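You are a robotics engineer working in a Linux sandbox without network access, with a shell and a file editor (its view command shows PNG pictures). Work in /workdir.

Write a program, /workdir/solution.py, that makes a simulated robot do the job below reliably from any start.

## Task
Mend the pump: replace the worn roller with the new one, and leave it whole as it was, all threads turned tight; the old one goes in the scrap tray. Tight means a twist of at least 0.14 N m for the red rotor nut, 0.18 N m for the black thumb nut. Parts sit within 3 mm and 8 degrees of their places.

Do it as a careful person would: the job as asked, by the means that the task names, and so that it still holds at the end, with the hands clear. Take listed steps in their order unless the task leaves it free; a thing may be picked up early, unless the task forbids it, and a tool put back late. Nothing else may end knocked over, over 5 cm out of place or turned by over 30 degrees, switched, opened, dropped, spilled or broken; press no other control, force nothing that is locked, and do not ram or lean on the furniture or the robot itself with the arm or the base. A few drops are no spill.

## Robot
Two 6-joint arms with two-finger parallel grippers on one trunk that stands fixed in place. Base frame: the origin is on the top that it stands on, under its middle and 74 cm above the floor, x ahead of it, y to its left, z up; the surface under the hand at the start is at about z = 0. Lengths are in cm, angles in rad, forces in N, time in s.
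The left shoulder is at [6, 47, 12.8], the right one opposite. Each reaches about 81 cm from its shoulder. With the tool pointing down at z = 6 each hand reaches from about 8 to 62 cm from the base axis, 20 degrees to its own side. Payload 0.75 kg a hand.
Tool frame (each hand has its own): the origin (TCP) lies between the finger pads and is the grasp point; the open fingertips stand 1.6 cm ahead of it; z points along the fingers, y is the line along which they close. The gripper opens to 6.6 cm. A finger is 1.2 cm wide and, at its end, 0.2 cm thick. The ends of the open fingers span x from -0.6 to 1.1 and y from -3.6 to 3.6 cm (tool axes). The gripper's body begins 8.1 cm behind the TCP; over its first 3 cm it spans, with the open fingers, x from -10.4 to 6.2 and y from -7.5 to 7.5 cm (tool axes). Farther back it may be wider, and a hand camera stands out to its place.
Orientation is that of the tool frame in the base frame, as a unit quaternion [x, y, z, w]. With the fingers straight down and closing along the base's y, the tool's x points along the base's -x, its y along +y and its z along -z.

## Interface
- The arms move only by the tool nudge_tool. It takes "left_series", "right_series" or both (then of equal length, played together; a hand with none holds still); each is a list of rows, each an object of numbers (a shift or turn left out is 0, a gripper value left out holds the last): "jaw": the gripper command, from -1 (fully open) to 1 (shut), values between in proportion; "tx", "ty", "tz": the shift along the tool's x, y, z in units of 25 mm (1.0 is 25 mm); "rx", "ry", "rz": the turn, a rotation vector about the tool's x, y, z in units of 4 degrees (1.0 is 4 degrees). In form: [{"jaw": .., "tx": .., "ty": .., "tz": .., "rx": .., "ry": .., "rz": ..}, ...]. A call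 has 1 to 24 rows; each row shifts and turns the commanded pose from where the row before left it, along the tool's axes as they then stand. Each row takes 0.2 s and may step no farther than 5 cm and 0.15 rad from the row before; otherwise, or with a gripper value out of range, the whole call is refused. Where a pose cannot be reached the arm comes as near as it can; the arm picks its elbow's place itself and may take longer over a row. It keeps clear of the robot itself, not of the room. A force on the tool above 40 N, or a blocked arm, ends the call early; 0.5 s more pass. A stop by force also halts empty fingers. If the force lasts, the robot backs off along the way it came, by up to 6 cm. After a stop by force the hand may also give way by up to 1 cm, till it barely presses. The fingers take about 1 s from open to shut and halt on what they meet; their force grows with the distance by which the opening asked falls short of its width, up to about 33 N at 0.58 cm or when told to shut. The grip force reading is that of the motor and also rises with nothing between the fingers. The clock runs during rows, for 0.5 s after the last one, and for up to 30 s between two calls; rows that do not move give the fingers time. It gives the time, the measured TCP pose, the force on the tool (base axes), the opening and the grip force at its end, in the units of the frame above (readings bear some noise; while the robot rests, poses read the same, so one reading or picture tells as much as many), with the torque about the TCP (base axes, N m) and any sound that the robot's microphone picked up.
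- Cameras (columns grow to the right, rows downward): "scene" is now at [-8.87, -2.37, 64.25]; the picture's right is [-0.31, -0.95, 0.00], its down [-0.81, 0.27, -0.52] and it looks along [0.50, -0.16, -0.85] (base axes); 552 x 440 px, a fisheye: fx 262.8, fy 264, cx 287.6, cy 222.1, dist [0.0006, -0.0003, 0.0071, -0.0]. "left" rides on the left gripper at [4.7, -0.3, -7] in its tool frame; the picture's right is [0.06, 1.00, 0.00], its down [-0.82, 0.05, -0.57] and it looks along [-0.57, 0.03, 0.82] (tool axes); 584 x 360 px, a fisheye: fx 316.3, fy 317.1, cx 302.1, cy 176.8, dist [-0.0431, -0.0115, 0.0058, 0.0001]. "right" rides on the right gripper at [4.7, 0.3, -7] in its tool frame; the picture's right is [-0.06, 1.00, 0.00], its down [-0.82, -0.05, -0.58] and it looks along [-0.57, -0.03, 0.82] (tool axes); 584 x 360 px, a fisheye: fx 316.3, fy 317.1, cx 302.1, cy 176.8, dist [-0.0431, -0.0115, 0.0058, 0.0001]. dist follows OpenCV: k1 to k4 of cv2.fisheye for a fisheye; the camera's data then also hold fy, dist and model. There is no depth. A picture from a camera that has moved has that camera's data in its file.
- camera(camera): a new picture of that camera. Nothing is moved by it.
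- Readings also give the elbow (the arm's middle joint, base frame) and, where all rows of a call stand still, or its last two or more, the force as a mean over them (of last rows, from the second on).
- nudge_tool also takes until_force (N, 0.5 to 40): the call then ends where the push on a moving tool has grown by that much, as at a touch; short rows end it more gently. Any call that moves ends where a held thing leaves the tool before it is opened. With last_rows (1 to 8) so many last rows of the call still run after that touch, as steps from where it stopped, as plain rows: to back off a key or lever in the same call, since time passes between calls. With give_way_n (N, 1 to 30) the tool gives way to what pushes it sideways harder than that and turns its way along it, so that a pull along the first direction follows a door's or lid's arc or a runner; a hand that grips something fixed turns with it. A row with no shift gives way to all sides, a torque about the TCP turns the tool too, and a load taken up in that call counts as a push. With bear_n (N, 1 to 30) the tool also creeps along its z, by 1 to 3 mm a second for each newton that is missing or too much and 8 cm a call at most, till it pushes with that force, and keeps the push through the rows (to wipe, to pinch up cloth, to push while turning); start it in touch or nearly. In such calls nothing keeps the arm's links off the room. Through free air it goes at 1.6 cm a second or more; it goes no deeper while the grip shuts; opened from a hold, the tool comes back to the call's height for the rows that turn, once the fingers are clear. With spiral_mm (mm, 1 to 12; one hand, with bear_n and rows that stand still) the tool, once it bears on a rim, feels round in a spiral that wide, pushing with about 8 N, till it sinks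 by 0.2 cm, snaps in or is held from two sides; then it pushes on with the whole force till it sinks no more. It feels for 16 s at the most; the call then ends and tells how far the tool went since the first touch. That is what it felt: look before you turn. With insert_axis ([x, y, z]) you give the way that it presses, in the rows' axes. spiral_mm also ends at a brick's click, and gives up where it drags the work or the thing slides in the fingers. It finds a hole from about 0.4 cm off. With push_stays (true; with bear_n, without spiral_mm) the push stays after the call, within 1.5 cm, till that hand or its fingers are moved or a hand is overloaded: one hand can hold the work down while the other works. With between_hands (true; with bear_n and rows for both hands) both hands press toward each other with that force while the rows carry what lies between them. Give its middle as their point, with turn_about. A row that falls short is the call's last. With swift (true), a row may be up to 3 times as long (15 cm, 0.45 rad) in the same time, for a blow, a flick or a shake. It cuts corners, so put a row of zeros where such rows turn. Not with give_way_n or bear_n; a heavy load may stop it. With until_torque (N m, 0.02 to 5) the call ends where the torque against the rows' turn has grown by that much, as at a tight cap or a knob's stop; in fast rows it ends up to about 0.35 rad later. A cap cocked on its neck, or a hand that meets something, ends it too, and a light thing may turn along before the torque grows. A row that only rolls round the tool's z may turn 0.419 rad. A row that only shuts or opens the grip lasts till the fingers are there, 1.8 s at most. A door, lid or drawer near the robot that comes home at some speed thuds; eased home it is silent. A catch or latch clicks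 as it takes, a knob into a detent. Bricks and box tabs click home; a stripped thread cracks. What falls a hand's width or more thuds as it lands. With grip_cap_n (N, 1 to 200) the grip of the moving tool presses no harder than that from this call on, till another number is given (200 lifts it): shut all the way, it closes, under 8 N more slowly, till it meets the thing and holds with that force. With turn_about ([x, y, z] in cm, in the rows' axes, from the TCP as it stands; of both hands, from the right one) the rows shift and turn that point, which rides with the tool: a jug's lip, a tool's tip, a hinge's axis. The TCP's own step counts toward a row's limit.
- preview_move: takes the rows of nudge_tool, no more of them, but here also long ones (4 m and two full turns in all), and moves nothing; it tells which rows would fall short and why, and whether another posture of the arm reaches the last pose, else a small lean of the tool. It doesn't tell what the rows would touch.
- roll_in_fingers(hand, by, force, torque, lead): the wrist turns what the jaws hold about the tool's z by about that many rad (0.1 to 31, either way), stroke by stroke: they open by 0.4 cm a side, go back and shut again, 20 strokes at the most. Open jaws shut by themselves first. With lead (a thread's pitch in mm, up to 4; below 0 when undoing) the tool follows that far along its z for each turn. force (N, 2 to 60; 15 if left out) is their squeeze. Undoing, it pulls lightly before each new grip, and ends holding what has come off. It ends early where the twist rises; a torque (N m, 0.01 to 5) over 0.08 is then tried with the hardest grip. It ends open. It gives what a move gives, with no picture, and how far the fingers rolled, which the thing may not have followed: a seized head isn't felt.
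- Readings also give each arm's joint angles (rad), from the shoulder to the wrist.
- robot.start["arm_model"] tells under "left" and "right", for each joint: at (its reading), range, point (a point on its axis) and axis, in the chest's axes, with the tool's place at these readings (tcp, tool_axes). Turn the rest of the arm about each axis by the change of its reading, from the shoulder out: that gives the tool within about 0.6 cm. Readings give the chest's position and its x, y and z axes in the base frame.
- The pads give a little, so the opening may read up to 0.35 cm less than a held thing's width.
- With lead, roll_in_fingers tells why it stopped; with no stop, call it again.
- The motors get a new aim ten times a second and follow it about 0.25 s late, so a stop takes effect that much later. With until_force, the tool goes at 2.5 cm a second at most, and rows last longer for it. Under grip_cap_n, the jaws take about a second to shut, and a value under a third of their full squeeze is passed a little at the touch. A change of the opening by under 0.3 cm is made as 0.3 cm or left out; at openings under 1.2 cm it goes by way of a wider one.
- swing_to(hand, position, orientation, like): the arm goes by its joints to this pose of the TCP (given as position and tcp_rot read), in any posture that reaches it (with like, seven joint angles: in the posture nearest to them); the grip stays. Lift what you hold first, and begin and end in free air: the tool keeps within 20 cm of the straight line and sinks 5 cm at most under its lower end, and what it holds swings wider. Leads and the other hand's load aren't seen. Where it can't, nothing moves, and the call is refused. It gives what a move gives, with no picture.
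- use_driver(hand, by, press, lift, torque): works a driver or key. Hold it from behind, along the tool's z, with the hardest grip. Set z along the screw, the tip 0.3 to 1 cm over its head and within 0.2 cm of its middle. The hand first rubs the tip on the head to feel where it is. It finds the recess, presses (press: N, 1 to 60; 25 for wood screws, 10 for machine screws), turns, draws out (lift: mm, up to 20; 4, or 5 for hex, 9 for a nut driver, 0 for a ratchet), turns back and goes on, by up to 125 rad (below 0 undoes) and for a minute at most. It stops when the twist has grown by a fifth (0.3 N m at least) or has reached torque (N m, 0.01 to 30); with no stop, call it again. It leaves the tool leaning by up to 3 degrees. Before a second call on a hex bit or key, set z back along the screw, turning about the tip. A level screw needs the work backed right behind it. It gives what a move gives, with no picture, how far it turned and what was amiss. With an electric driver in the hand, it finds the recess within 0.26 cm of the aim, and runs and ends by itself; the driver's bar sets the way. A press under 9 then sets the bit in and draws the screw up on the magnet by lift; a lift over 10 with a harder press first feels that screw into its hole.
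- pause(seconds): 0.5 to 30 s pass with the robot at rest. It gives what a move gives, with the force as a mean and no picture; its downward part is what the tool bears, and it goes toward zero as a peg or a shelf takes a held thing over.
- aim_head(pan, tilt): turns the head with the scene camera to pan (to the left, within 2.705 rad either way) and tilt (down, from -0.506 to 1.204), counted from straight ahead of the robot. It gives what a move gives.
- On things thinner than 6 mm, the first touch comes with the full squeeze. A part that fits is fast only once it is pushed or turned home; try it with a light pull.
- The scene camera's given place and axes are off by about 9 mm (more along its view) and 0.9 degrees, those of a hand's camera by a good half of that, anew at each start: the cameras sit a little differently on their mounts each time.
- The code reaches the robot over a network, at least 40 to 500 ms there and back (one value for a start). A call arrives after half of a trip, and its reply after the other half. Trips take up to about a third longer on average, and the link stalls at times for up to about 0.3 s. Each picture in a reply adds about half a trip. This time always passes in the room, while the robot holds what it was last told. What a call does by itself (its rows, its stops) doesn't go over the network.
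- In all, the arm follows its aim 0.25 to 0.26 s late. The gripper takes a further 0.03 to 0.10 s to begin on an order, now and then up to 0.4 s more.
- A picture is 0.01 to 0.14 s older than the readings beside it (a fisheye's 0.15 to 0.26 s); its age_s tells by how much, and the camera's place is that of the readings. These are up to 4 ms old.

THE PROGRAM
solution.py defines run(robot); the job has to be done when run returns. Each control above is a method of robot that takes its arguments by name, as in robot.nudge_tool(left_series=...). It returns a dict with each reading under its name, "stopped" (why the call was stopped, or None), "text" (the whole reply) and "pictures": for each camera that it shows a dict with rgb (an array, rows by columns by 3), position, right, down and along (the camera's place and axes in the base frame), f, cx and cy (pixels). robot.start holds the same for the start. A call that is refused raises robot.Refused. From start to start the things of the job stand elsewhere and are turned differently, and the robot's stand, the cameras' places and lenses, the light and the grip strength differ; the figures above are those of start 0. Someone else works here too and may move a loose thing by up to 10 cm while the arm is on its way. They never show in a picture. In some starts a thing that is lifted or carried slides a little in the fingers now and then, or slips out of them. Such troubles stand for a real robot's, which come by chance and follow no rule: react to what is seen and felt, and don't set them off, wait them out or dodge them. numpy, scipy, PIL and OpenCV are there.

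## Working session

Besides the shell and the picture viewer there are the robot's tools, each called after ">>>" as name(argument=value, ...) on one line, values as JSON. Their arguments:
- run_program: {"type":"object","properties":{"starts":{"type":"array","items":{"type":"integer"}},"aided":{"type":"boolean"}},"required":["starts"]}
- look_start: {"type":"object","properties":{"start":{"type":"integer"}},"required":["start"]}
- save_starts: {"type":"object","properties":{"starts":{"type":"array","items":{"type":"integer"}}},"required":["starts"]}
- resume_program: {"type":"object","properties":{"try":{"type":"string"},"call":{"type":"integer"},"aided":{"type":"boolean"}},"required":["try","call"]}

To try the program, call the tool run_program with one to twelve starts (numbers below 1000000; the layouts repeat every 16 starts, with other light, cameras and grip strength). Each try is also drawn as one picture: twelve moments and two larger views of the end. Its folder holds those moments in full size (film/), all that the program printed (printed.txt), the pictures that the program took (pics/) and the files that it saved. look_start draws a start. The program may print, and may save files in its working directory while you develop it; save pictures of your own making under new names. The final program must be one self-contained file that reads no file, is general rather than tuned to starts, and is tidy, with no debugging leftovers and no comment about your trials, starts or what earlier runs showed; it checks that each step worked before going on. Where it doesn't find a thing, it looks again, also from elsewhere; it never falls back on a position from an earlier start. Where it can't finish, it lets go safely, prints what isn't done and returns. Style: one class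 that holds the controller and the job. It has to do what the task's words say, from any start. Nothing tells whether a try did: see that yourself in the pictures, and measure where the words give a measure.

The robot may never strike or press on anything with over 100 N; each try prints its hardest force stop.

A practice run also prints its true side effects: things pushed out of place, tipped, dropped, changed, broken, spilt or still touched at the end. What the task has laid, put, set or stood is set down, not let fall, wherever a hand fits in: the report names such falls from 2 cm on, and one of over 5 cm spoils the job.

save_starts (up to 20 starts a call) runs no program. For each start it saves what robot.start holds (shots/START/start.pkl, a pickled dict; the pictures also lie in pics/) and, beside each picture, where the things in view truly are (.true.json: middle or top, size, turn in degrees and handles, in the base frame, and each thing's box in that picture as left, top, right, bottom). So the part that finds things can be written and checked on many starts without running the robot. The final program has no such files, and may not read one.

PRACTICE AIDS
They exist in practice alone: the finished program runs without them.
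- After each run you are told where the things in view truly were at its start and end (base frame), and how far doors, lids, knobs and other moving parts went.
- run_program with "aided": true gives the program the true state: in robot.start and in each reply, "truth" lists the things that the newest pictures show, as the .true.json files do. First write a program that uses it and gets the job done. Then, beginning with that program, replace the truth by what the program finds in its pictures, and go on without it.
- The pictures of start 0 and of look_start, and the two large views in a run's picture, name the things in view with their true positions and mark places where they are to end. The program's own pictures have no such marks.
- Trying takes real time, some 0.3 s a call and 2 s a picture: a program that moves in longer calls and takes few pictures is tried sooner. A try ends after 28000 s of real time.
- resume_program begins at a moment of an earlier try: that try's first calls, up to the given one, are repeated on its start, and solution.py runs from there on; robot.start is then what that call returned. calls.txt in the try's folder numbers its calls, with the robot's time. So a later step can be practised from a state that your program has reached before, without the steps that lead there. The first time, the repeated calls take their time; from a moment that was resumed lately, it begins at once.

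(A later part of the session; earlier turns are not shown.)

```bash
cd /workdir; cat src/a_geom.py src/b_vision.py
```

```text
"""Mends the dosing pump: takes it apart, swaps the worn roller for the new one, builds it up again.

Lengths are in cm. Unless said otherwise a pose is a 4 x 4 matrix in the pump's frame, whose origin
lies on the bench under the rotor, with y along the guard and z up. The arms' readings are some
degrees off, so the hand cameras keep measuring the pump, and a filter learns each arm's errors.
"""
from types import SimpleNamespace

import cv2
import numpy as np
from scipy.spatial.transform import Rotation

HANDS = ("left", "right")
UP = np.array([0.0, 0.0, 1.0])


# ---------------------------------------------------------------- poses and kinematics

def rot(vector):
    return cv2.Rodrigues(np.array(vector, float))[0]


def rotvec(matrix):
    return Rotation.from_matrix(matrix).as_rotvec()


def pose(place=(0, 0, 0), turn=(0, 0, 0)):
    """A pose from a place and a rotation vector or matrix."""
    result = np.eye(4)
    result[:3, :3] = turn if np.ndim(turn) == 2 else rot(turn)
    result[:3, 3] = place
    return result


def twist(step):
    return pose(step[:3], step[3:])


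def untwist(frame):
    return np.r_[frame[:3, 3], rotvec(frame[:3, :3])]


def inv(frame):
    return pose(-frame[:3, :3].T @ frame[:3, 3], frame[:3, :3].T)


def apply(frame, points):
    return np.asarray(points, float) @ frame[:3, :3].T + frame[:3, 3]


def shifted(frame, offset):
    return pose(offset) @ frame


def raised(frame, height):
    return shifted(frame, UP * height)


def gap(start, goal):
    """The shift and the turn that lead from one pose to another, in the outer axes."""
    return np.r_[goal[:3, 3] - start[:3, 3], rotvec(goal[:3, :3] @ start[:3, :3].T)]


def moved(frame, step):
    return pose(frame[:3, 3] + step[:3], rot(step[3:]) @ frame[:3, :3])


def rolled(tool, angle):
    return tool @ pose(turn=UP * angle)


def pointing_down(place, yaw=0.0, lean=0.0):
    """A tool pose. At yaw 0 the camera faces ahead; lean tips the fingers away from the camera."""
    return pose(place, rot(UP * yaw) @ rot([0, -lean, 0]) @ np.diag([-1.0, 1.0, -1.0]))


def yaw_of(tool):
    return np.arctan2(-tool[0, 1], tool[1, 1])


def heading(frame):
    return np.arctan2(frame[1, 0] - frame[0, 1], frame[0, 0] + frame[1, 1])


def tilt(frame):
    return np.arccos(np.clip(frame[2, 2], -1, 1))


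def apart(first, second):
    return np.linalg.norm(first[:2, 3] - second[:2, 3])


def scatter(*sizes):
    """The covariance of a twist with these standard deviations."""
    return np.diag(sizes) ** 2


def wrapped(angle, period=2 * np.pi):
    return (angle + period / 2) % period - period / 2


def unit(vectors):
    return vectors / (np.linalg.norm(vectors, axis=-1, keepdims=True) + 1e-12)


JOINTS = [0, 1, 3, 4, 5, 6]


def make_chain(model, chest):
    tool = Rotation.from_matrix(np.array(model["tool_axes"]).T).as_matrix()
    return SimpleNamespace(
        zero=np.array(model["at"])[JOINTS], limits=np.array(model["range"])[JOINTS],
        points=np.array(model["point"])[JOINTS] + chest, axes=unit(np.array(model["axis"])[JOINTS]),
        tool=pose(np.array(model["tcp"]) + chest, tool), sense=np.sign(tool[:, 2] @ model["axis"][6]))


def forward(chain, angles):
    """The tool's pose in the base frame and its Jacobian."""
    turn, shift, axes, points = np.eye(3), np.zeros(3), [], []
    for axis, point, angle in zip(chain.axes, chain.points, angles - chain.zero):
        axes.append(turn @ axis)
        points.append(turn @ point + shift)
        turn = turn @ rot(axis * angle)
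        shift = points[-1] - turn @ point
    tool = pose(shift, turn) @ chain.tool
    return tool, np.vstack([np.cross(axes, tool[:3, 3] - np.array(points)).T, np.transpose(axes)])


def inverse(chain, goal, angles, least_bend=0.24):
    """Joint angles near the given ones for a pose, elbow up, and by how much they miss it."""
    weights = np.array([1, 1, 1, 20, 20, 20])
    low = np.r_[np.maximum(chain.limits[:5, 0], [-9, -9, least_bend, -9, -9]), -9]
    high = np.r_[chain.limits[:5, 1], 9]
    for _ in range(40):
        tool, jacobian = forward(chain, angles)
        error, jacobian = weights * gap(tool, goal), weights[:, None] * jacobian
        if np.linalg.norm(error) < 1e-3:
            break
        step = jacobian.T @ np.linalg.solve(jacobian @ jacobian.T + 0.05 * np.eye(6), error)
        angles = np.clip(angles + step * min(1, 0.4 / np.abs(step).max()), low, high)
    return angles, np.linalg.norm(error)


# ---------------------------------------------------------------- pictures

def make_view(picture):
    axes = np.array([picture["right"], picture["down"], picture["along"]]).T
    rgb = np.asarray(picture["rgb"], np.float32)
    return SimpleNamespace(
        rgb=cv2.GaussianBlur(rgb, (0, 0), 0.7), hidden=np.zeros(rgb.shape[:2], np.uint8),
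        given=pose(picture["position"], Rotation.from_matrix(axes).as_matrix()),
        focal=np.array([picture["f"], picture["fy"]]), centre=np.array([picture["cx"], picture["cy"]]),
        lens=np.r_[np.array(picture["dist"])[::-1], 1.0])


def project(view, points):
    """Pixels of points in the camera's frame."""
    side = np.maximum(np.hypot(points[..., 0], points[..., 1]), 1e-9)
    angle = np.arctan2(side, points[..., 2])
    bent = angle * np.polyval(view.lens, np.minimum(angle, 1.5) ** 2)
    return points[..., :2] * (bent / side)[..., None] * view.focal + view.centre


def rays(view, pixels):
    """Directions of pixels in the camera's frame."""
    flat = (np.asarray(pixels, float) - view.centre) / view.focal
    bent = np.maximum(np.linalg.norm(flat, axis=-1), 1e-9)
    angle = bent
    for _ in range(8):
        angle = bent / np.polyval(view.lens, angle ** 2)
    return np.concatenate([flat * (np.sin(angle) / bent)[..., None], np.cos(angle)[..., None]], -1)


def pixels_of(view, points):
    return project(view, apply(inv(view.camera), points))


def at_height(view, pixels, height):
    way = rays(view, pixels) @ view.camera[:3, :3].T
    return view.camera[:3, 3] + way * ((height - view.camera[2, 3]) / np.minimum(way[..., 2:], -1e-3))


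def sample(image, pixels):
    grid = np.asarray(pixels, np.float32).reshape(len(pixels), -1, 2)
    values = cv2.remap(image, grid[..., 0], grid[..., 1], cv2.INTER_LINEAR, borderMode=cv2.BORDER_REPLICATE)
    return values.reshape(pixels.shape[:-1] + image.shape[2:])


def in_sight(view, pixels):
    height, width = view.hidden.shape
    inside = (pixels > 4).all(-1) & (pixels < [width - 5, height - 5]).all(-1)
    return inside & (sample(view.hidden, pixels) == 0)


def hide(view, points):
    """Marks the hull of some points (camera frame) as covered."""
    pixels = np.clip(project(view, points), -2000, 2000)
    hull = cv2.convexHull(np.round(pixels).astype(np.int32))
    cv2.fillPoly(view.hidden, [hull], 255)
    cv2.polylines(view.hidden, [hull], True, 255, 7)


def without(view, solids, place=np.eye(4)):
    """The same picture with these solids marked as covered."""
    view = SimpleNamespace(**{**vars(view), "hidden": view.hidden.copy()})
    for solid in solids:
        hide(view, apply(inv(view.camera) @ place, corners([solid])))
    return view


# What tells a part from its surroundings: weights of the shares of red, green and blue, and of brightness.
CUES = {"amber": (3, 0, -3, 0), "steel": (8, 0, -8, 0), "blue": (-2, -2, 4, 0), "red": (3, -3, 0, 0),
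        "not red": (-3, 3, 0, 0), "light": (0, 0, 0, 1), "dark": (0, 0, 0, -1)}


def contrast(colour, inner, outer):
    """How well two colours suit the inside and the outside of an edge."""
    if colour == "any":
        return np.linalg.norm(np.log((inner + 10) / (outer + 10)), axis=-1)
    totals = inner.sum(-1, keepdims=True) + 30, outer.sum(-1, keepdims=True) + 30
    return np.concatenate([inner / totals[0] - outer / totals[1], np.log(totals[0] / totals[1])], -1) @ CUES[colour]


# ---------------------------------------------------------------- shapes and their outlines

def slab(half, corner, bottom, top, colour=None, at=(0, 0), **details):
    """An upright prism with round corners; one without a colour only hides what lies behind it.

    weight is how far its outline is trusted, bevel the radius of its top edge, and an arc (half an
    angle) makes a cylinder a piece of a wall 1 cm thick.
    """
    return SimpleNamespace(**{"weight": 1.0, "bevel": 0.0, "arc": None, **details}, half=np.array(half, float),
                           corner=corner, bottom=bottom, top=top, colour=colour, at=np.array(at, float))


def cylinder(radius, bottom, top, colour=None, at=(0, 0), **details):
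    return slab((radius, radius), radius, bottom, top, colour, at, **details)


def set_at(solids, place, trust=1.0):
    return [SimpleNamespace(**{**vars(solid), "at": solid.at + place[:2], "bottom": solid.bottom + place[2],
                               "top": solid.top + place[2], "weight": solid.weight * trust}) for solid in solids]


def rim(solid):
    """Points round a solid's plan, and their outward normals."""
    core = solid.half - solid.corner
    count = 8 if core.any() else int(np.clip(8 * solid.corner + 2, 3, 12)) * 4
    angles = ((np.arange(count) + 0.5) * 2 / count - 1) * (solid.arc or np.pi)
    normals = [np.c_[np.cos(angles), np.sin(angles)]]
    points = [normals[0] * solid.corner + np.sign(normals[0]) * core]
    for axis in np.flatnonzero(core):
        along = np.linspace(-1, 1, int(4.5 * core[axis]) + 2)[:, None] * core * np.eye(2)[axis]
        for normal in (np.eye(2)[1 - axis], -np.eye(2)[1 - axis]):
            points.append(along + normal * solid.half)
            normals.append(np.tile(normal, (len(along), 1)))
    return np.vstack(points) + solid.at, np.vstack(normals)


def corners(solids):
    plans = [(rim(solid)[0], z) for solid in solids for z in (solid.bottom, solid.top)]
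    return np.vstack([np.c_[plan, np.full(len(plan), z)] for plan, z in plans])


def plan_distance(solid, points):
    offsets = points[..., :2] - solid.at
    beyond = np.linalg.norm(np.maximum(np.abs(offsets) - (solid.half - solid.corner), 0), axis=-1) - solid.corner
    if solid.arc is None:
        return beyond
    bearing = np.abs(np.arctan2(offsets[..., 1], offsets[..., 0]))
    return np.maximum(np.abs(beyond + 0.5) - 0.5, (bearing - solid.arc) * solid.corner)


def distance(solid, points):
    return np.maximum(plan_distance(solid, points), np.maximum(points[:, 2] - solid.top, solid.bottom - points[:, 2]))


def covers(solid, eye, points):
    """Whether a solid stands between the eye and each point."""
    if solid.top - solid.bottom < 0.1:
        return np.zeros(len(points), bool)
    way = points - eye
    drop = np.where(np.abs(way[:, 2:]) < 1e-6, 1e-6, way[:, 2:])
    ends = np.clip(np.sort((np.array([solid.bottom + 0.03, solid.top - 0.03]) - eye[2]) / drop, axis=1), 0, 1)
    parts = ends[:, :1] + (ends[:, 1:] - ends[:, :1]) * np.linspace(0, 1, 14)
    near = plan_distance(solid, eye + parts[..., None] * way[:, None]).min(1) < 0.08
    return near & (ends[:, 1] > ends[:, 0])


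def silhouette(solid, eye):
    """Points on a solid's outline, with their tangents and outward directions."""
    plan, normals = rim(solid)
    facing = ((eye[:2] - plan) * normals).sum(1) > 0
    upper, lower = facing != (eye[2] > solid.top), (facing != (eye[2] < solid.bottom)) & (not solid.bevel)
    if solid.top == solid.bottom:
        upper, lower = np.full(len(plan), eye[2] > solid.top), np.zeros(len(plan), bool)
    rows = np.r_[np.flatnonzero(upper), np.flatnonzero(lower)]
    side = np.repeat([1.0, -1.0], [upper.sum(), lower.sum()])
    points = np.c_[plan[rows], np.where(side > 0, solid.top, solid.bottom)]
    tangents = np.c_[-normals[rows, 1], normals[rows, 0], 0 * side]
    diagonal = np.c_[normals[rows], side * (solid.top > solid.bottom)]
    outward = unit(np.cross(tangents, points - eye))
    outward *= np.sign((outward * diagonal).sum(1))[:, None]
    points += solid.bevel * (outward - diagonal)
    away = np.linalg.norm(eye[:2] - solid.at)
    if np.all(solid.half == solid.corner) and not solid.arc and solid.top - solid.bottom > 1 and away > solid.corner + 0.5:
        heights = np.arange(solid.bottom + 0.25, solid.top - 0.2, max(0.2, (solid.top - solid.bottom) / 14))
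        for angle in np.arctan2(*(eye[:2] - solid.at)[::-1]) + np.array([-1, 1]) * np.arccos(solid.corner / away):
            normal = np.array([np.cos(angle), np.sin(angle), 0])
            points = np.vstack([points, np.r_[solid.at, 0] + solid.corner * normal + heights[:, None] * UP])
            tangents = np.vstack([tangents, np.tile(UP, (len(heights), 1))])
            outward = np.vstack([outward, np.tile(normal, (len(heights), 1))])
    return points, tangents, outward


def outline(solids, eye):
    """The visible outline of solids: points, tangents, outward directions, colours and weights."""
    found = []
    for solid in solids:
        if solid.colour:
            points, tangents, outward = silhouette(solid, eye)
            each = np.ones(len(points))
            found.append((points, tangents, outward, np.full(len(points), solid.colour), solid.weight * each,
                          len(found) * each))
    *columns, owners = [np.concatenate(column) for column in zip(*found)]
    seen = np.ones(len(owners), bool)
    for index, solid in enumerate(sorted(solids, key=lambda solid: not solid.colour)):
        seen &= (owners == index) | ~covers(solid, eye, columns[0])
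    return [column[seen] for column in columns]


FINGER_TIP = np.array([[0.83, 0.0, 1.608], [-0.144, -0.011, 1.591]])
FINGER_INNER_EDGE = np.array([FINGER_TIP[1], [-2.193, 0.565, -4.0]])
FINGER_OUTER_EDGE = np.array([[0.83, 0.205, 1.608], [1.653, 1.98, -2.5]])


def on_finger(points, side, opening):
    return (np.asarray(points) + [0, opening / 2, 0]) * [1, side, 1]


def finger_outline(opening):
    found = []
    for side in (-1, 1):
        for ends, parts, outward in ((FINGER_TIP, np.linspace(0.2, 0.8, 6), [0, -1, 1]),
                                     (FINGER_INNER_EDGE, np.linspace(0.05, 1, 24), [-1, -1, 0]),
                                     (FINGER_OUTER_EDGE, np.linspace(0.08, 0.85, 20), [1, 1, 1])):
            start, end = on_finger(ends, side, opening)
            each = np.ones((len(parts), 1))
            found.append((start + parts[:, None] * (end - start), each * (end - start),
                          each * outward * [1, side, 1], np.full(len(parts), "dark"), each[:, 0]))
    return [np.concatenate(column) for column in zip(*found)]


# ---------------------------------------------------------------- fitting outlines to pictures

def lay_out(view, edges, placed):
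    """Pixels and outward normals of an outline whose frame is placed so in the camera's."""
    points, tangents, outward = edges[:3]
    pixels, along, out = (project(view, apply(placed, points + 0.01 * step)) for step in (0, tangents, outward))
    normals = unit((along - pixels)[:, ::-1] * [1, -1])
    return pixels, normals * np.sign((normals * (out - pixels)).sum(1))[:, None]


def seek_edges(view, pixels, normals, colours, reach):
    """How far along each normal the part's colour ends, and whether it does within reach."""
    steps = np.arange(-reach - 3, reach + 3.1, 0.5)
    line = pixels[:, None] + steps[:, None] * normals[:, None]
    across = (normals[:, ::-1] * [1, -1])[:, None]
    rgb = sum(sample(view.rgb, line + side * across) for side in (-1.2, 0, 1.2)) / 3
    slope = np.linalg.norm(rgb[:, 6:-4] - rgb[:, 4:-6], axis=-1)
    fall, steps = np.zeros((len(pixels), len(steps) - 12)), steps[6:-6]
    for colour in set(colours):
        fall[colours == colour] = contrast(colour, rgb[colours == colour, 1:-11], rgb[colours == colour, 11:-1])
    before, here, after = slope[:, :-2], slope[:, 1:-1], slope[:, 2:]
    score = ((here >= before) & (here > after) & (fall > 0.15)) * np.minimum(fall, 0.8) * np.sqrt(here)
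    score = score * np.exp(-(steps / reach) ** 2)
    offsets = steps + 0.25 * (before - after) / np.minimum(before - 2 * here + after, -1e-6)
    return offsets[np.arange(len(pixels)), score.argmax(1)], score.max(1) > 0


def agreement(view, edges, pixels, normals):
    """How well each of several layouts (second axis) of an outline lies on its colours."""
    score = 0
    for colour in set(edges[3]):
        mine = edges[3] == colour
        inner, outer = (sample(view.rgb, pixels[mine] + side * normals[mine]) for side in (-2, 2))
        fall = np.clip(contrast(colour, inner, outer), 0, 0.5) * (sample(view.hidden, pixels[mine]) == 0)
        score = score + edges[4][mine] @ fall
    return score


def slide(view, edges, placed, span):
    """The rays to an outline's middle, as expected and where it lies best within span pixels."""
    pixels, normals = lay_out(view, edges, placed)
    shifts = np.mgrid[-span:span + 1:2, -span:span + 1:2].reshape(2, -1).T
    score = agreement(view, edges, pixels[:, None] + shifts, normals[:, None])
    middle = np.median(pixels, 0)
    return rays(view, middle), rays(view, middle + shifts[np.argmax(score)])


def fit(view, edges_from, expected, spread, start=None, reaches=(8, 5, 3, 2)):
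    """Fits a frame's pose in the camera's to the picture.

    edges_from gives the frame's outline from an eye; expected and spread (a covariance of a twist in
    that frame) are what is known beforehand. The result's share is the part of the outline that fits.
    """
    placed = expected if start is None else start
    known = np.linalg.inv(spread)
    result = SimpleNamespace(placed=expected, spread=spread, count=0, share=0.0)
    for reach in reaches:
        edges = edges_from(inv(placed)[:3, 3])
        pixels, normals = lay_out(view, edges, placed)
        seen = np.flatnonzero(in_sight(view, pixels))
        if len(seen) < 8:
            return result
        offsets, found = seek_edges(view, pixels[seen], normals[seen], edges[3][seen], reach)
        used = seen[found]
        points, normals = edges[0][used], normals[used]
        targets = pixels[used] + offsets[found, None] * normals
        for _ in range(4):
            now = project(view, apply(placed, points))
            misses = ((targets - now) * normals).sum(1)
            slopes = np.stack([((project(view, apply(placed, points + step)) - now) * normals).sum(1) * 1e4
                               for step in np.eye(3) * 1e-4], 1)
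            jacobian = np.c_[slopes, np.cross(points, slopes)]
            weights = edges[4][used] / (1 + edges[4][used] * (misses / max(0.7, reach / 3)) ** 2) ** 2
            information = known + jacobian.T @ (weights[:, None] * jacobian)
            pull = jacobian.T @ (weights * misses) + known @ untwist(inv(placed) @ expected)
            placed = placed @ twist(np.linalg.solve(information, pull))
    good = edges[4][used] * misses ** 2 < 1.2
    result = SimpleNamespace(placed=placed, spread=np.linalg.inv(information), count=int(good.sum()),
                             share=good.sum() / len(seen))
    result.debug = (pixels[seen], pixels[used][good])  # DEV
    return result



def match(view, solids, expected, spread, span=0, starts=()):
    """Fits a part's pose in the pump's frame, from the expected one and from other likely starts."""
    to_camera, fits = inv(view.camera), []
    for start in [expected, *starts]:
        start = to_camera @ start
        if span:
            before, after = slide(view, outline(solids, inv(start)[:3, 3]), start, span)
            start = shifted(start, np.linalg.norm(start[:3, 3]) * (after - before))
        fits.append(fit(view, lambda eye: outline(solids, eye), to_camera @ expected, spread, start, (6, 4, 3, 2)))
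    best = max(fits, key=lambda found: found.count)
    best.place = view.camera @ best.placed
    return best


# ---------------------------------------------------------------- the bench seen from above

CELL = 0.25
GRID = np.stack(np.meshgrid(np.arange(-34, 26, CELL), np.arange(-42, 42, CELL), indexing="ij"), -1)
BENCH_RGB = np.array([95.0, 120.0, 143.0])


def grown(mask, cells):
    return cv2.dilate(mask.astype(np.uint8), np.ones((3, 3), np.uint8), iterations=cells) > 0


def bench_map(view, height):
    """Masks over GRID, at this height, of what is in sight and of the colours there."""
    points = apply(inv(view.camera), np.dstack([GRID, np.full(GRID.shape[:2], height)]))
    pixels = project(view, points)
    seen = in_sight(view, pixels) & (points[..., 2] > 0.4 * np.linalg.norm(points, axis=-1))
    rgb = sample(view.rgb, pixels)
    lit = rgb[seen & (GRID[..., 0] < 14) & (rgb.sum(-1) > 150) & (rgb[..., 2] > 1.12 * rgb[..., 0])]
    if len(lit) > 200:
        rgb = rgb * BENCH_RGB / np.median(lit, 0)
    total = rgb.sum(-1) + 30
    cold, warm, light = (rgb[..., 2] - rgb[..., 0]) / total, (rgb[..., 0] - rgb[..., 1]) / total, total / 388
    masks = {"bench": (cold > 0.07) & (cold < 0.22) & (light > 0.35), "black": (light < 0.5) & (np.abs(cold) < 0.07),
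             "red": warm > 0.24, "blue": cold > 0.27, "white": (np.abs(cold) < 0.06) & (light > 0.7),
             "amber": (cold < -0.1) & (cold > -0.34) & (warm < 0.2), "yellow": (cold < -0.34) & (warm < 0.22),
             "brown": (cold < -0.1) & (cold > -0.38) & (warm > 0.09) & (warm < 0.24), "seen": seen}
    nuts = ~grown(~grown(masks["black"] | masks["red"], 4), 4)
    masks["white"] &= ~grown(nuts, 1)
    masks["brown"] &= ~grown(masks["red"], 3)
    return {name: mask & seen for name, mask in masks.items()}


def patches(masks, colour, area):
    """The poses of patches of a colour that have about this area, with y along their length."""
    mask = grown(~grown(~grown(masks[colour], 2), 3), 1)
    count, labels = cv2.connectedComponents(mask.astype(np.uint8))
    found = []
    for label in range(1, count):
        patch = labels == label
        if not 0.3 < patch.sum() * CELL ** 2 / area < 3.2:
            continue
        spreads, axes = np.linalg.eigh(np.cov(GRID[patch].T))
        around = grown(patch, 6) & ~grown(patch, 3)
        if spreads[1] < 0.4 * area + 0.5 and masks["bench"][around].sum() >= 0.3 * masks["seen"][around].sum():
            found.append(pose([*GRID[patch].mean(0), 0], UP * np.arctan2(-axes[0, 1], axes[1, 1])))
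    return found


def leaflet_foot(masks):
    """The pose of the leaflet's foot behind the pump, with x toward its back."""
    pale = masks["seen"] & ~masks["bench"] & ~masks["yellow"]
    behind = np.ones(GRID.shape[:2], bool)
    for cells in range(3, 24):
        behind &= np.roll(pale, -cells, 0)
    points = GRID[masks["bench"] & behind & np.roll(masks["white"], -4, 0) & (GRID[..., 0] > 5) & (GRID[..., 0] < 20)]
    if len(points) < 20:
        return None
    lines = [(slope, x) for slope in np.linspace(-0.3, 0.3, 31) for x in np.arange(5, 20, 0.25)]
    near = [np.abs(points[:, 0] - x - slope * points[:, 1]) < 0.5 for slope, x in lines]
    points = points[max(near, key=np.sum)]
    slope, x = np.polyfit(points[:, 1], points[:, 0], 1)
    return pose([x, 0, 0], -UP * np.arctan(slope))
```

```bash
cd /workdir; cat src/c_parts.py src/d_ctrl.py
```

```text
# ---------------------------------------------------------------- the pump and its parts

POSTS = (np.array([0.0, 6.0]), np.array([0.0, -6.0]))
PIN_CIRCLE = 1.9
PINS = [PIN_CIRCLE * np.array([np.cos(angle), np.sin(angle)]) for angle in np.arange(4) * np.pi / 2]
FRAME = [slab((5.5, 7.5), 0.25, -0.25, 5.0, "steel", weight=0.4, bevel=0.25),
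         slab((1.2, 9.9), 0.1, 0.0, 0.4), cylinder(4.0, 5.0, 8.4, "dark", arc=0.98, weight=0.5),
         cylinder(2.8, 5.0, 6.2), cylinder(2.75, 6.2, 8.4), cylinder(0.3, 8.4, 10.3)]
for post in POSTS:
    FRAME += [cylinder(0.7, 5.0, 11.3, at=post), cylinder(0.3, 11.3, 13.1, at=post)]
TRAY = [slab((4.25, 5.5), 0.8, 0.0, 2.8)]
TRAY_FLOOR = 0.4
THREAD = 0.6
PITCH = 0.1
ANY_YAW = np.radians(np.arange(-180, 180, 15))


def make_part(name, solids, colour, width, seat, **details):
    """A part, with its origin under its middle.

    It first meets its pin entry above its seat. The TCP takes it grip above its origin and ahead
    beyond its axis. It looks the same when turned by period (0 if round), and is then gripped at one
    of yaws. A nut is given the twist tight.
    """
    return SimpleNamespace(**{"ahead": 0.0, "period": 0.0, "yaws": ANY_YAW, "tight": None, **details},
                           name=name, solids=solids, colour=colour, width=width, seat=pose(seat), place=pose(seat),
                           height=max(solid.top for solid in solids), area=3.3 * np.prod(solids[0].half), state="fitted")


def make_nut(name, colour, seat, tight):
    head, insert = ("red", "not red") if colour == "red" else ("dark", "light")
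    solids = [cylinder(1.33, 0.6, 1.8, head, weight=0.12), cylinder(0.8, 0.0, 0.6),
              cylinder(0.8, 1.8, 1.8, insert), cylinder(0.31, 1.8, 1.8, "dark", weight=0.5)]
    return make_part(name, solids, colour, 2.7, seat, entry=1.0, grip=2.25, tight=tight)


def make_roller(name, colour):
    solids = [cylinder(0.85, 0.03, 2.14, "any"), cylinder(0.82, 2.2, 2.2, "any", weight=0.5),
              cylinder(0.36, 2.12, 2.12, "dark")]
    return make_part(name, solids, colour, 1.7, (0, 0, 6.2), entry=2.9, grip=2.5, ahead=0.25)


def make_parts():
    parts = [make_nut("left thumb nut", "black", (*POSTS[0], 12.1), 0.3),
             make_nut("right thumb nut", "black", (*POSTS[1], 12.1), 0.3),
             make_part("guard", [slab((2.69, 7.49), 0.8, 0.0, 0.78, "amber")], "amber", 5.4, (0, 0, 11.3),
                       entry=1.8, grip=1.6, ahead=0.2, period=np.pi, yaws=np.radians([-90, 90])),
             make_nut("rotor nut", "red", (0, 0, 9.3), 0.25),
             make_part("disc", [cylinder(2.71, 0.0, 0.8, "blue")], "blue", 5.4, (0, 0, 8.5),
                       entry=1.8, grip=1.75, ahead=0.2, period=np.pi / 2, yaws=np.radians([-135, -45, 45, 135])),
             make_roller("worn roller", "brown"), make_roller("new roller", "white")]
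    parts[-1].state, parts[-1].place = "loose", None
    return {part.name: part for part in parts}


def grasp_at(part, place, yaw, lean=0.0):
    """The tool's pose to take an upright part, with the yaw counted from the part's."""
    tip = pointing_down(place[:3, 3] + UP * (part.grip - 1.6), heading(place) + yaw, lean)
    return tip @ pose([-part.ahead, 0, -1.6])


def rotor_solids(bare=None):
    """The rollers and pins in the rotor's frame; one pin may be bare."""
    solids = [cylinder(0.75, 6.2, 8.5), cylinder(0.3, 8.5, 10.3)]
    for index, pin in enumerate(PINS):
        solids.append(cylinder(0.2, 9.1, 9.1, "any", pin, weight=0.5))
        if index == bare:
            solids.append(cylinder(0.28, 6.2, 9.0, "any", pin))
        else:
            solids += [cylinder(0.85, 6.2, 8.4, at=pin), cylinder(0.28, 8.4, 9.0, at=pin),
                       cylinder(0.85, 8.4, 8.4, "any", pin, weight=0.5), cylinder(0.43, 8.4, 8.4, "any", pin, weight=0.5)]
    return solids


def hole_yaw(view, disc):
    """By how much, within an eighth of a turn, the pin holes are turned from a disc's axes."""
    angles = np.arange(120) * 2 * np.pi / 120
    rings = np.stack([np.c_[radius * np.cos(angles), radius * np.sin(angles), np.full(120, 0.8)]
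                      for radius in PIN_CIRCLE + np.linspace(-0.35, 0.35, 7)], 1)
    colours = np.log(sample(view.rgb, pixels_of(view, apply(disc, rings))) + 10)
    face = np.median(colours[(np.arange(120)[:, None] + np.arange(-14, 15)) % 120], axis=(1, 2))
    holes = np.clip(np.linalg.norm(colours - face[:, None], axis=-1) - 0.06, 0, 0.12).sum(1)
    return np.angle(holes @ np.exp(4j * angles)) / 4


def gripper_points(opening):
    """Points on the fingers, the gripper's body, its bracket and the wrist, in the tool's frame."""
    points = [[x, side * min(opening / 2 + y, 7.5), 1.6 - back] for side in (-1, 1) for back in (0, 1, 2, 3.5, 5, 7)
              for x in (-0.2 - 0.37 * back, 0.9 + 0.3 * back) for y in (0.1 * back, 0.3 + 0.6 * back)]
    for z in (-8.1, -11.0):
        points += [[x, y, z] for x in np.linspace(-4, 6.2, 7) for y in np.linspace(-7.5, 7.5, 9)]
        points += [[x, y, z] for x in np.linspace(-10.4, -5.5, 4) for y in np.linspace(-4, 4, 5)]
    points += [[x, y, -6.0] for x in (3.2, 6.2) for y in (-2, 0, 2)]
    points += [[5 * np.cos(angle), 5 * np.sin(angle), z] for angle in np.arange(8) * np.pi / 4 for z in (-15, -19, -23)]
    return np.array(points)

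# ---------------------------------------------------------------- the controller and the job

FULL_OPENING = 6.6
ROLL_LIMIT = 2.95
TRAVEL_HEIGHT = 17.5
HEAD_AIMS = ((0.0, 1.0), (-0.5, 1.1), (0.5, 1.1))
LEANS = np.radians([0, 15, -15, 28, -28])
TRIES = 5
# Errors that are learnt: the pump's x, y and yaw, then for each arm six joint offsets, two sags and
# the camera's mount.
ARM_SPREAD = np.r_[0.03, 0.02, 0.02, 0.07, 0.05, 0.04, 0.004, 0.004, [0.5] * 3, [0.008] * 3]
LOCAL_SPREAD = scatter(0.04, 0.04, 0.04, 0.002, 0.002, 0.002)
# By how much a joint's command leads it while it moves down or up.
LEADS = np.array([[-4, -36, -10, -4, -8, -5], [4, 0, 4, 4, 7, 5]]) / 1000


def jaw_for(opening):
    return float(np.clip(1 - 2 * opening / FULL_OPENING, -1, 1))


class PumpMender:
    """Drives the arms and does the job. A step that goes wrong raises a RuntimeError and is tried anew."""

    def __init__(self, robot):
        self.robot = robot
        self.reading = robot.start
        self.parts = make_parts()
        self.scene_fix = pose([-30, 0, 0])
        self.leaflet = pose([7, 0, 0])
        self.tray = None
        self.rotor = np.eye(4)
        self.worn_pin = None
        self.setbacks = 0
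        self.errors = np.zeros(3 + 2 * len(ARM_SPREAD))
        self.spread = np.diag(np.r_[1.5, 1.5, 0.03, ARM_SPREAD, ARM_SPREAD] ** 2)
        self.arms = {}
        for index, hand in enumerate(HANDS):
            self.arms[hand] = SimpleNamespace(
                chain=make_chain(robot.start["arm_model"][hand], robot.start["chest position"]),
                slot=3 + index * len(ARM_SPREAD) + np.arange(len(ARM_SPREAD)),
                mount=inv(self.read_pose(hand)) @ make_view(robot.start["pictures"][hand]).given,
                command=None, leads=LEADS.copy(), local=np.eye(4), holds=None, grasp=None, unsure=False,
                mounted=False, resting=False)

    # ------------------------------------------------------------ readings and their errors

    def call(self, control, **arguments):
        self.reading = getattr(self.robot, control)(**arguments)
        return self.reading

    def read_pose(self, hand):
        return pose(self.reading[hand + "_position"], Rotation.from_quat(self.reading[hand + "_tcp_rot"]).as_matrix())

    def angles(self, hand):
        return np.array(self.reading[hand + "_joint angles"])[JOINTS]

    def opening(self, hand):
        return self.reading[hand + "_gripper_width"]

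    def pump_pose(self, errors=None):
        errors = self.errors if errors is None else errors
        return pose([errors[0], errors[1], 0], UP * errors[2])

    def joint_errors(self, hand, angles, errors):
        own = errors[self.arms[hand].slot]
        levers = -forward(self.arms[hand].chain, angles)[1][2, 1:3]
        return own[:6] + np.r_[0, own[6:8] * (levers - [45, 33]) / 10, 0, 0, 0]

    def modelled(self, hand, read, errors):
        """Where the tool is by the learnt errors, when it is read at this pose."""
        chain, angles = self.arms[hand].chain, self.angles(hand)
        true = forward(chain, angles + self.joint_errors(hand, angles, errors))[0]
        return inv(self.pump_pose(errors)) @ true @ inv(forward(chain, angles)[0]) @ read

    def tool(self, hand):
        return self.modelled(hand, self.read_pose(hand), self.errors) @ self.arms[hand].local

    def mount(self, hand, errors=None):
        errors = self.errors if errors is None else errors
        return self.arms[hand].mount @ twist(errors[self.arms[hand].slot[8:]])

    def angles_for(self, hand, goal, near=None, least_bend=0.24):
        """The joint readings at which the tool truly has this pose, and by how much they miss it."""
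        arm = self.arms[hand]
        near = self.angles(hand) if near is None else near
        goal = self.pump_pose() @ goal @ inv(arm.local)
        true, miss = inverse(arm.chain, goal, near + self.errors[arm.slot[:6]], least_bend)
        return true - self.joint_errors(hand, true, self.errors), miss

    def aim(self, hand):
        """The joint angles that are commanded."""
        arm = self.arms[hand]
        return inverse(arm.chain, arm.command, self.angles(hand), 0.1)[0]

    # ------------------------------------------------------------ moving

    def rows(self, start, poses, jaw=None):
        rows = []
        for goal in poses:
            step = untwist(inv(start) @ goal) / np.repeat([2.5, np.radians(4)], 3)
            rows.append(dict(zip(("tx", "ty", "tz", "rx", "ry", "rz"), map(float, step))))
            if jaw is not None:
                rows[-1]["jaw"] = jaw_for(jaw)
            start = goal
        return rows

    def send(self, hand, poses, jaw=None, **options):
        """Commands these poses (as read, base frame) one after the other."""
        arm = self.arms[hand]
        steps, start = [], arm.command
        for goal in poses:
            way = gap(start, goal)
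            count = int(max(np.linalg.norm(way[:3]) / 4.5, np.linalg.norm(way[3:]) / 0.145)) + 1
            steps += [moved(start, way * (index + 1) / count) for index in range(count)]
            start = goal
        rows = self.rows(arm.command, steps, jaw)
        arm.command = start
        for first in range(0, len(rows), 24):
            reply = self.call("nudge_tool", **{hand + "_series": rows[first:first + 24]}, **options)
            if reply["stopped"] or "out of reach" in reply["text"]:
                arm.command = None
                break
        if arm.holds and self.opening(hand) < 0.7 * self.parts[arm.holds].width:
            self.lose(hand)
        if reply["stopped"]:
            raise RuntimeError(f"the {hand} arm was stopped: {reply['stopped']}")
        return arm.command is not None

    def relative(self, hand, rows, **options):
        """Plays rows in the tool's axes, after which the commanded pose is no longer known."""
        self.arms[hand].command = None
        return self.call("nudge_tool", **{hand + "_series": rows}, **options)

    def resume_command(self, hand):
        """Commands the pose at which the arm stays as it is."""
        arm = self.arms[hand]
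        angles, _ = inverse(arm.chain, self.read_pose(hand), self.angles(hand))
        angles = angles + arm.leads.mean(0)
        angles[2] = max(angles[2], 0.3)
        command = forward(arm.chain, angles)[0]
        self.call("swing_to", hand=hand, position=command[:3, 3].tolist(),
                  orientation=Rotation.from_matrix(command[:3, :3]).as_quat().tolist(),
                  like=np.insert(angles, 2, 0.0).tolist())
        arm.command = command

    def move(self, hand, *goals, jaw=None, pace=3.0, **options):
        """Goes through these poses on straight lines, with the joints' friction made up for."""
        arm = self.arms[hand]
        if arm.command is None:
            self.resume_command(hand)
        start, arm.resting = self.tool(hand), False
        angles = self.angles_for(hand, start)[0]
        lead = self.aim(hand) - angles
        poses, run = [], np.zeros(6)
        for goal in goals:
            roll = wrapped(self.angles_for(hand, goal, angles)[0][5])
            spin = (np.clip(roll, -ROLL_LIMIT, ROLL_LIMIT) - angles[5]) * arm.chain.sense
            goal = rolled(goal, (np.clip(roll, -ROLL_LIMIT, ROLL_LIMIT) - roll) * arm.chain.sense)
            way = gap(start, rolled(goal, -spin))
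            count = int(max(np.linalg.norm(way[:3]) / pace, (np.linalg.norm(way[3:]) + abs(spin)) / 0.14)) + 1
            for part in np.arange(1, count + 1) / count:
                wanted = self.angles_for(hand, rolled(moved(start, way * part), spin * part), angles)[0]
                step, angles = wanted - angles, wanted
                run = np.where(run * step > 0, run + step, step)
                low, high = arm.leads if np.linalg.norm(way[:3]) > 1.2 else (
                    np.minimum(arm.leads[0], lead), np.maximum(arm.leads[1], lead))
                lead = np.clip(lead + 6 * step, low, high)
                poses.append(forward(arm.chain, angles + lead)[0])
            start = goal
        if not self.send(hand, poses + poses[-1:], jaw, **options):
            return False
        lead = angles + lead - inverse(arm.chain, self.read_pose(hand), self.angles(hand))[0]
        for joint in np.flatnonzero((np.abs(run) > 0.04) & (angles[2] > 0.7)):
            side = int(run[joint] > 0)
            change = np.clip(lead[joint] - arm.leads[side, joint], -0.006, 0.006)
            arm.leads[side, joint] += 0.3 * change
        return True

    def trim(self, hand, goal, point=(0, 0, 0), within=0.05, tries=5):
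        """Brings a point of the tool over its goal with the wrist alone, which sticks the least."""
        arm = self.arms[hand]
        for attempt in range(tries):
            error = gap(self.tool(hand) @ pose(point), goal @ pose(point))
            self.note("   trim", hand, np.round(10 * error[:3], 1), np.round(np.degrees(error[3:]), 1), np.round(1000 * (self.aim(hand) - self.angles(hand)), 1))  # DEV
            if np.linalg.norm(error[:2]) < within * (1 + 0.25 * attempt):
                return True
            if arm.command is None or np.linalg.norm(error[:2]) > 0.4:
                self.move(hand, goal)
                continue
            angles, aim = self.angles(hand), self.aim(hand)
            tool, jacobian = forward(arm.chain, angles)
            levers = jacobian[:3, 3:5] + np.cross(jacobian[3:, 3:5].T, tool[:3, :3] @ point).T
            steps = np.linalg.solve(levers[:2], (self.pump_pose()[:3, :3] @ error[:3])[:2])
            for joint, step in zip((3, 4), steps):
                if abs(step) > 0.001:
                    edge = angles[joint] + 0.8 * arm.leads[int(step > 0), joint]
                    aim[joint] = step + (max if step > 0 else min)(aim[joint], edge)
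            self.send(hand, [forward(arm.chain, aim)[0]] * 2)
        return False

    def ease(self, hand):
        """Takes the load off an arm that presses on something."""
        arm = self.arms[hand]
        if arm.command is None:
            self.resume_command(hand)
        else:
            self.send(hand, [forward(arm.chain, self.angles(hand) + arm.leads.mean(0))[0]])

    def twirl(self, hand, roll, opening, rate=0.41, **options):
        """Sets the fingers, then turns the wrist alone to this angle (clockwise from above)."""
        arm = self.arms[hand]
        if arm.command is None:
            self.resume_command(hand)
        angle = roll - self.aim(hand)[5] * arm.chain.sense
        count = int(abs(angle) / rate) + 1
        rows = [{"jaw": jaw_for(opening)}] + [{"rz": float(angle / count / np.radians(4))}] * count
        reply = self.call("nudge_tool", **{hand + "_series": rows}, **options)
        arm.command = None if reply["stopped"] or arm.command is None else rolled(arm.command, angle)
        return reply

    def set_jaw(self, hand, opening, **options):
        self.call("nudge_tool", **{hand + "_series": [{"jaw": jaw_for(opening)}]}, **options)
        return self.opening(hand)

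    # ------------------------------------------------------------ looking

    def picture(self, hand):
        """A picture from a hand, with the camera's and the tool's pose and the fingers masked."""
        arm = self.arms[hand]
        view = make_view(self.robot.camera(camera=hand)["pictures"][hand])
        view.hand, view.read = hand, view.given @ inv(arm.mount)
        view.opening = self.opening(hand)
        self.place_view(view)
        self.keep(view)  # DEV
        return view

    def place_view(self, view):
        view.tool = self.modelled(view.hand, view.read, self.errors) @ self.arms[view.hand].local
        view.camera = view.tool @ self.mount(view.hand)
        from_tool, view.hidden = inv(self.mount(view.hand)), 0 * view.hidden
        for side in (-1, 1):
            wedge = np.vstack([FINGER_TIP, FINGER_INNER_EDGE, FINGER_OUTER_EDGE, [-3.0, 0.8, -6.0], [2.0, 0.5, -6.0]])
            root = [[x, y, z] for x, z in ((2.1, -2.7), (3.0, -4.0), (0, -6.0)) for y in (0.4, 4.5)]
            hide(view, apply(from_tool, on_finger(wedge, side, view.opening)))
            hide(view, apply(from_tool, on_finger(root, side, view.opening)))

    def learn(self, predict, hand, view, edges_from, floor, span=0, least=(40, 0.55)):
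        """Fits an outline whose pose in the camera's frame follows from the errors, and updates these."""
        expected = predict(self.errors)
        jacobian = np.zeros((6, len(self.errors)))
        for index in np.r_[0:3, self.arms[hand].slot]:
            nearby = predict(self.errors + 1e-5 * np.eye(len(self.errors))[index])
            jacobian[:, index] = untwist(inv(expected) @ nearby) / 1e-5
        spread = jacobian @ self.spread @ jacobian.T + floor
        starts = [expected]
        if span:
            before, after = slide(view, edges_from(inv(expected)[:3, 3]), expected, span)
            starts = [pose(turn=np.cross(before, after)) @ expected, pose(10 * (after - before)) @ expected]
        reaches = (12, 8, 5, 3, 2) if span else (5, 3, 2)
        best = max((fit(view, edges_from, expected, spread, start, reaches) for start in starts), key=lambda f: f.count)
        step, known = untwist(inv(expected) @ best.placed), np.linalg.inv(spread)
        self.note("   learn", hand, best.count, round(best.share, 2), "maha", round(step @ known @ step, 1), view=view, fit=best)  # DEV
        if best.count < least[0] or best.share < least[1] or step @ known @ step > 80:
            return None
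        gain = self.spread @ jacobian.T @ known
        self.errors = self.errors + gain @ step
        self.spread = self.spread - gain @ (spread - best.spread) @ gain.T
        return best.placed

    def learn_mount(self, view):
        """Finds how the camera sits on the hand from the fingers' outline."""
        bare = SimpleNamespace(**{**vars(view), "hidden": 0 * view.hidden})
        placed = self.learn(lambda errors: inv(self.mount(view.hand, errors)), view.hand, bare,
                            lambda eye: finger_outline(view.opening), scatter(0.01, 0.01, 0.01, 0.001, 0.001, 0.001),
                            span=40, least=(75, 0.75))
        self.place_view(view)
        return placed is not None

    def pump_solids(self):
        """The pump as it now is; the parts on it have some play, and count for less."""
        return FRAME + [solid for part in self.parts.values() if part.state == "fitted" and "roller" not in part.name
                        for solid in set_at(part.solids, part.place[:3, 3], 0.6)]

    def past_load(self, view):
        """The picture with what its hand holds masked."""
        arm = self.arms[view.hand]
        return without(view, self.parts[arm.holds].solids, view.tool @ arm.grasp) if arm.holds else view

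    def sight_pump(self, view, span=0):
        """Corrects the arm's pose by the pump's outline in its picture."""
        hand, arm, solids = view.hand, self.arms[view.hand], self.pump_solids()
        carry = view.tool[:3, :3]
        lever = np.block([[carry, np.cross(view.tool[:3, 3], carry.T).T], [np.zeros((3, 3)), carry]])
        placed = self.learn(lambda errors: inv(self.modelled(hand, view.read, errors) @ self.mount(hand, errors)),
                            hand, self.past_load(view), lambda eye: outline(solids, eye), lever @ LOCAL_SPREAD @ lever.T, span)
        if placed is None:
            return False
        arm.local = inv(self.modelled(hand, view.read, self.errors)) @ inv(placed) @ inv(self.mount(hand))
        self.note("   local", np.round(10 * gap(view.tool, inv(placed) @ inv(self.mount(hand)))[:3], 1), np.round(10 * arm.local[:3, 3], 1), np.round(np.degrees(rotvec(arm.local[:3, :3])), 2))  # DEV
        self.place_view(view)
        return True


    def sight_rotor(self, view, bare=None, search=False):
        """Measures how the rotor is turned."""
        starts = [rolled(self.rotor, angle) for angle in np.radians(np.arange(-45, 45, 6) if search else [-10, -5, 5, 10])]
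        found = match(self.past_load(view), rotor_solids(bare), self.rotor, scatter(0.03, 0.03, 0.03, 0.001, 0.001, 0.1),
                      starts=starts)
        self.note("   rotor", round(np.degrees(heading(found.place)), 1), found.count, round(found.share, 2), view=view, fit=found)  # DEV
        if found.count < 40 or found.share < 0.62:
            return False
        self.rotor = pose(turn=UP * heading(found.place))
        return True

    def sight_part(self, view, part, guess, spread, span=8, starts=()):
        """The part's pose if it is seen near the guess."""
        found = match(view, part.solids, guess, spread, span, starts)
        self.note("   part", part.name, np.round(found.place[:3, 3], 2), "tilt", round(np.degrees(tilt(found.place)), 1), found.count, round(found.share, 2), view=view, fit=found)  # DEV
        if found.count < 20 or found.share < 0.66:
            return None
        return rolled(found.place, hole_yaw(view, found.place)) if part.name == "disc" else found.place

    def check_load(self, view):
        """Measures how the held part sits in the fingers, and gives its pose."""
        arm = self.arms[view.hand]
        part, spread = self.parts[arm.holds], scatter(0.3, 0.3, 0.3, 0.1, 0.1, 0.03)
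        place = self.sight_part(view, part, view.tool @ arm.grasp, spread)
        if place is None:
            slid = [view.tool @ pose([x, 0, 1.3 + z], [0, pivot, 0]) @ pose([0, 0, -1.3]) @ arm.grasp
                    for x in (-0.5, 0, 0.5) for z in (-0.5, 0, 0.5) for pivot in (-0.5, -0.2, 0, 0.2, 0.5)]
            place = self.sight_part(view, part, view.tool @ arm.grasp, 9 * spread, 12, slid)
        if place is None:
            arm.unsure = True
            raise RuntimeError(f"the {part.name} doesn't sit in the fingers as it should")
        arm.grasp, arm.unsure = inv(view.tool) @ place, False
        self.note("   grasp", np.round(10 * arm.grasp[:3, 3], 1), np.round(np.degrees(arm.grasp[:2, 2]), 1))  # DEV
        return place

    def lose(self, hand):
        arm = self.arms[hand]
        part, arm.holds = self.parts[arm.holds], None
        part.state, part.place = "lost", self.tool(hand) @ arm.grasp
        raise RuntimeError(f"the {part.name} slipped out of the fingers")

    def scene_view(self):
        view = make_view(self.robot.camera(camera="scene")["pictures"]["scene"])
        view.camera = self.scene_fix @ view.given
        self.keep(view)  # DEV
        return view

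    def bench_masks(self, view, height):
        """What a picture shows of the bench, without the pump, the robot and the leaflet."""
        masks = bench_map(without(view, self.pump_solids() + self.robot_solids()), height)
        before = apply(inv(self.leaflet), np.dstack([GRID, 0 * GRID[..., 0]]))
        before = (before[..., 0] < 0.3 * height) | grown(masks["bench"], 10) & (np.abs(before[..., 1]) > 15)
        return {name: mask & before for name, mask in masks.items()}

    def robot_solids(self):
        shift = inv(self.pump_pose())[:3, 3]
        feet = [cylinder(11.0, 0.0, 12.0, at=(3, side * 47)) for side in (-1, 1)]
        return set_at([cylinder(5.5, 0.0, 7.0), cylinder(3.0, 7.0, 40.0)] + feet, shift)
```

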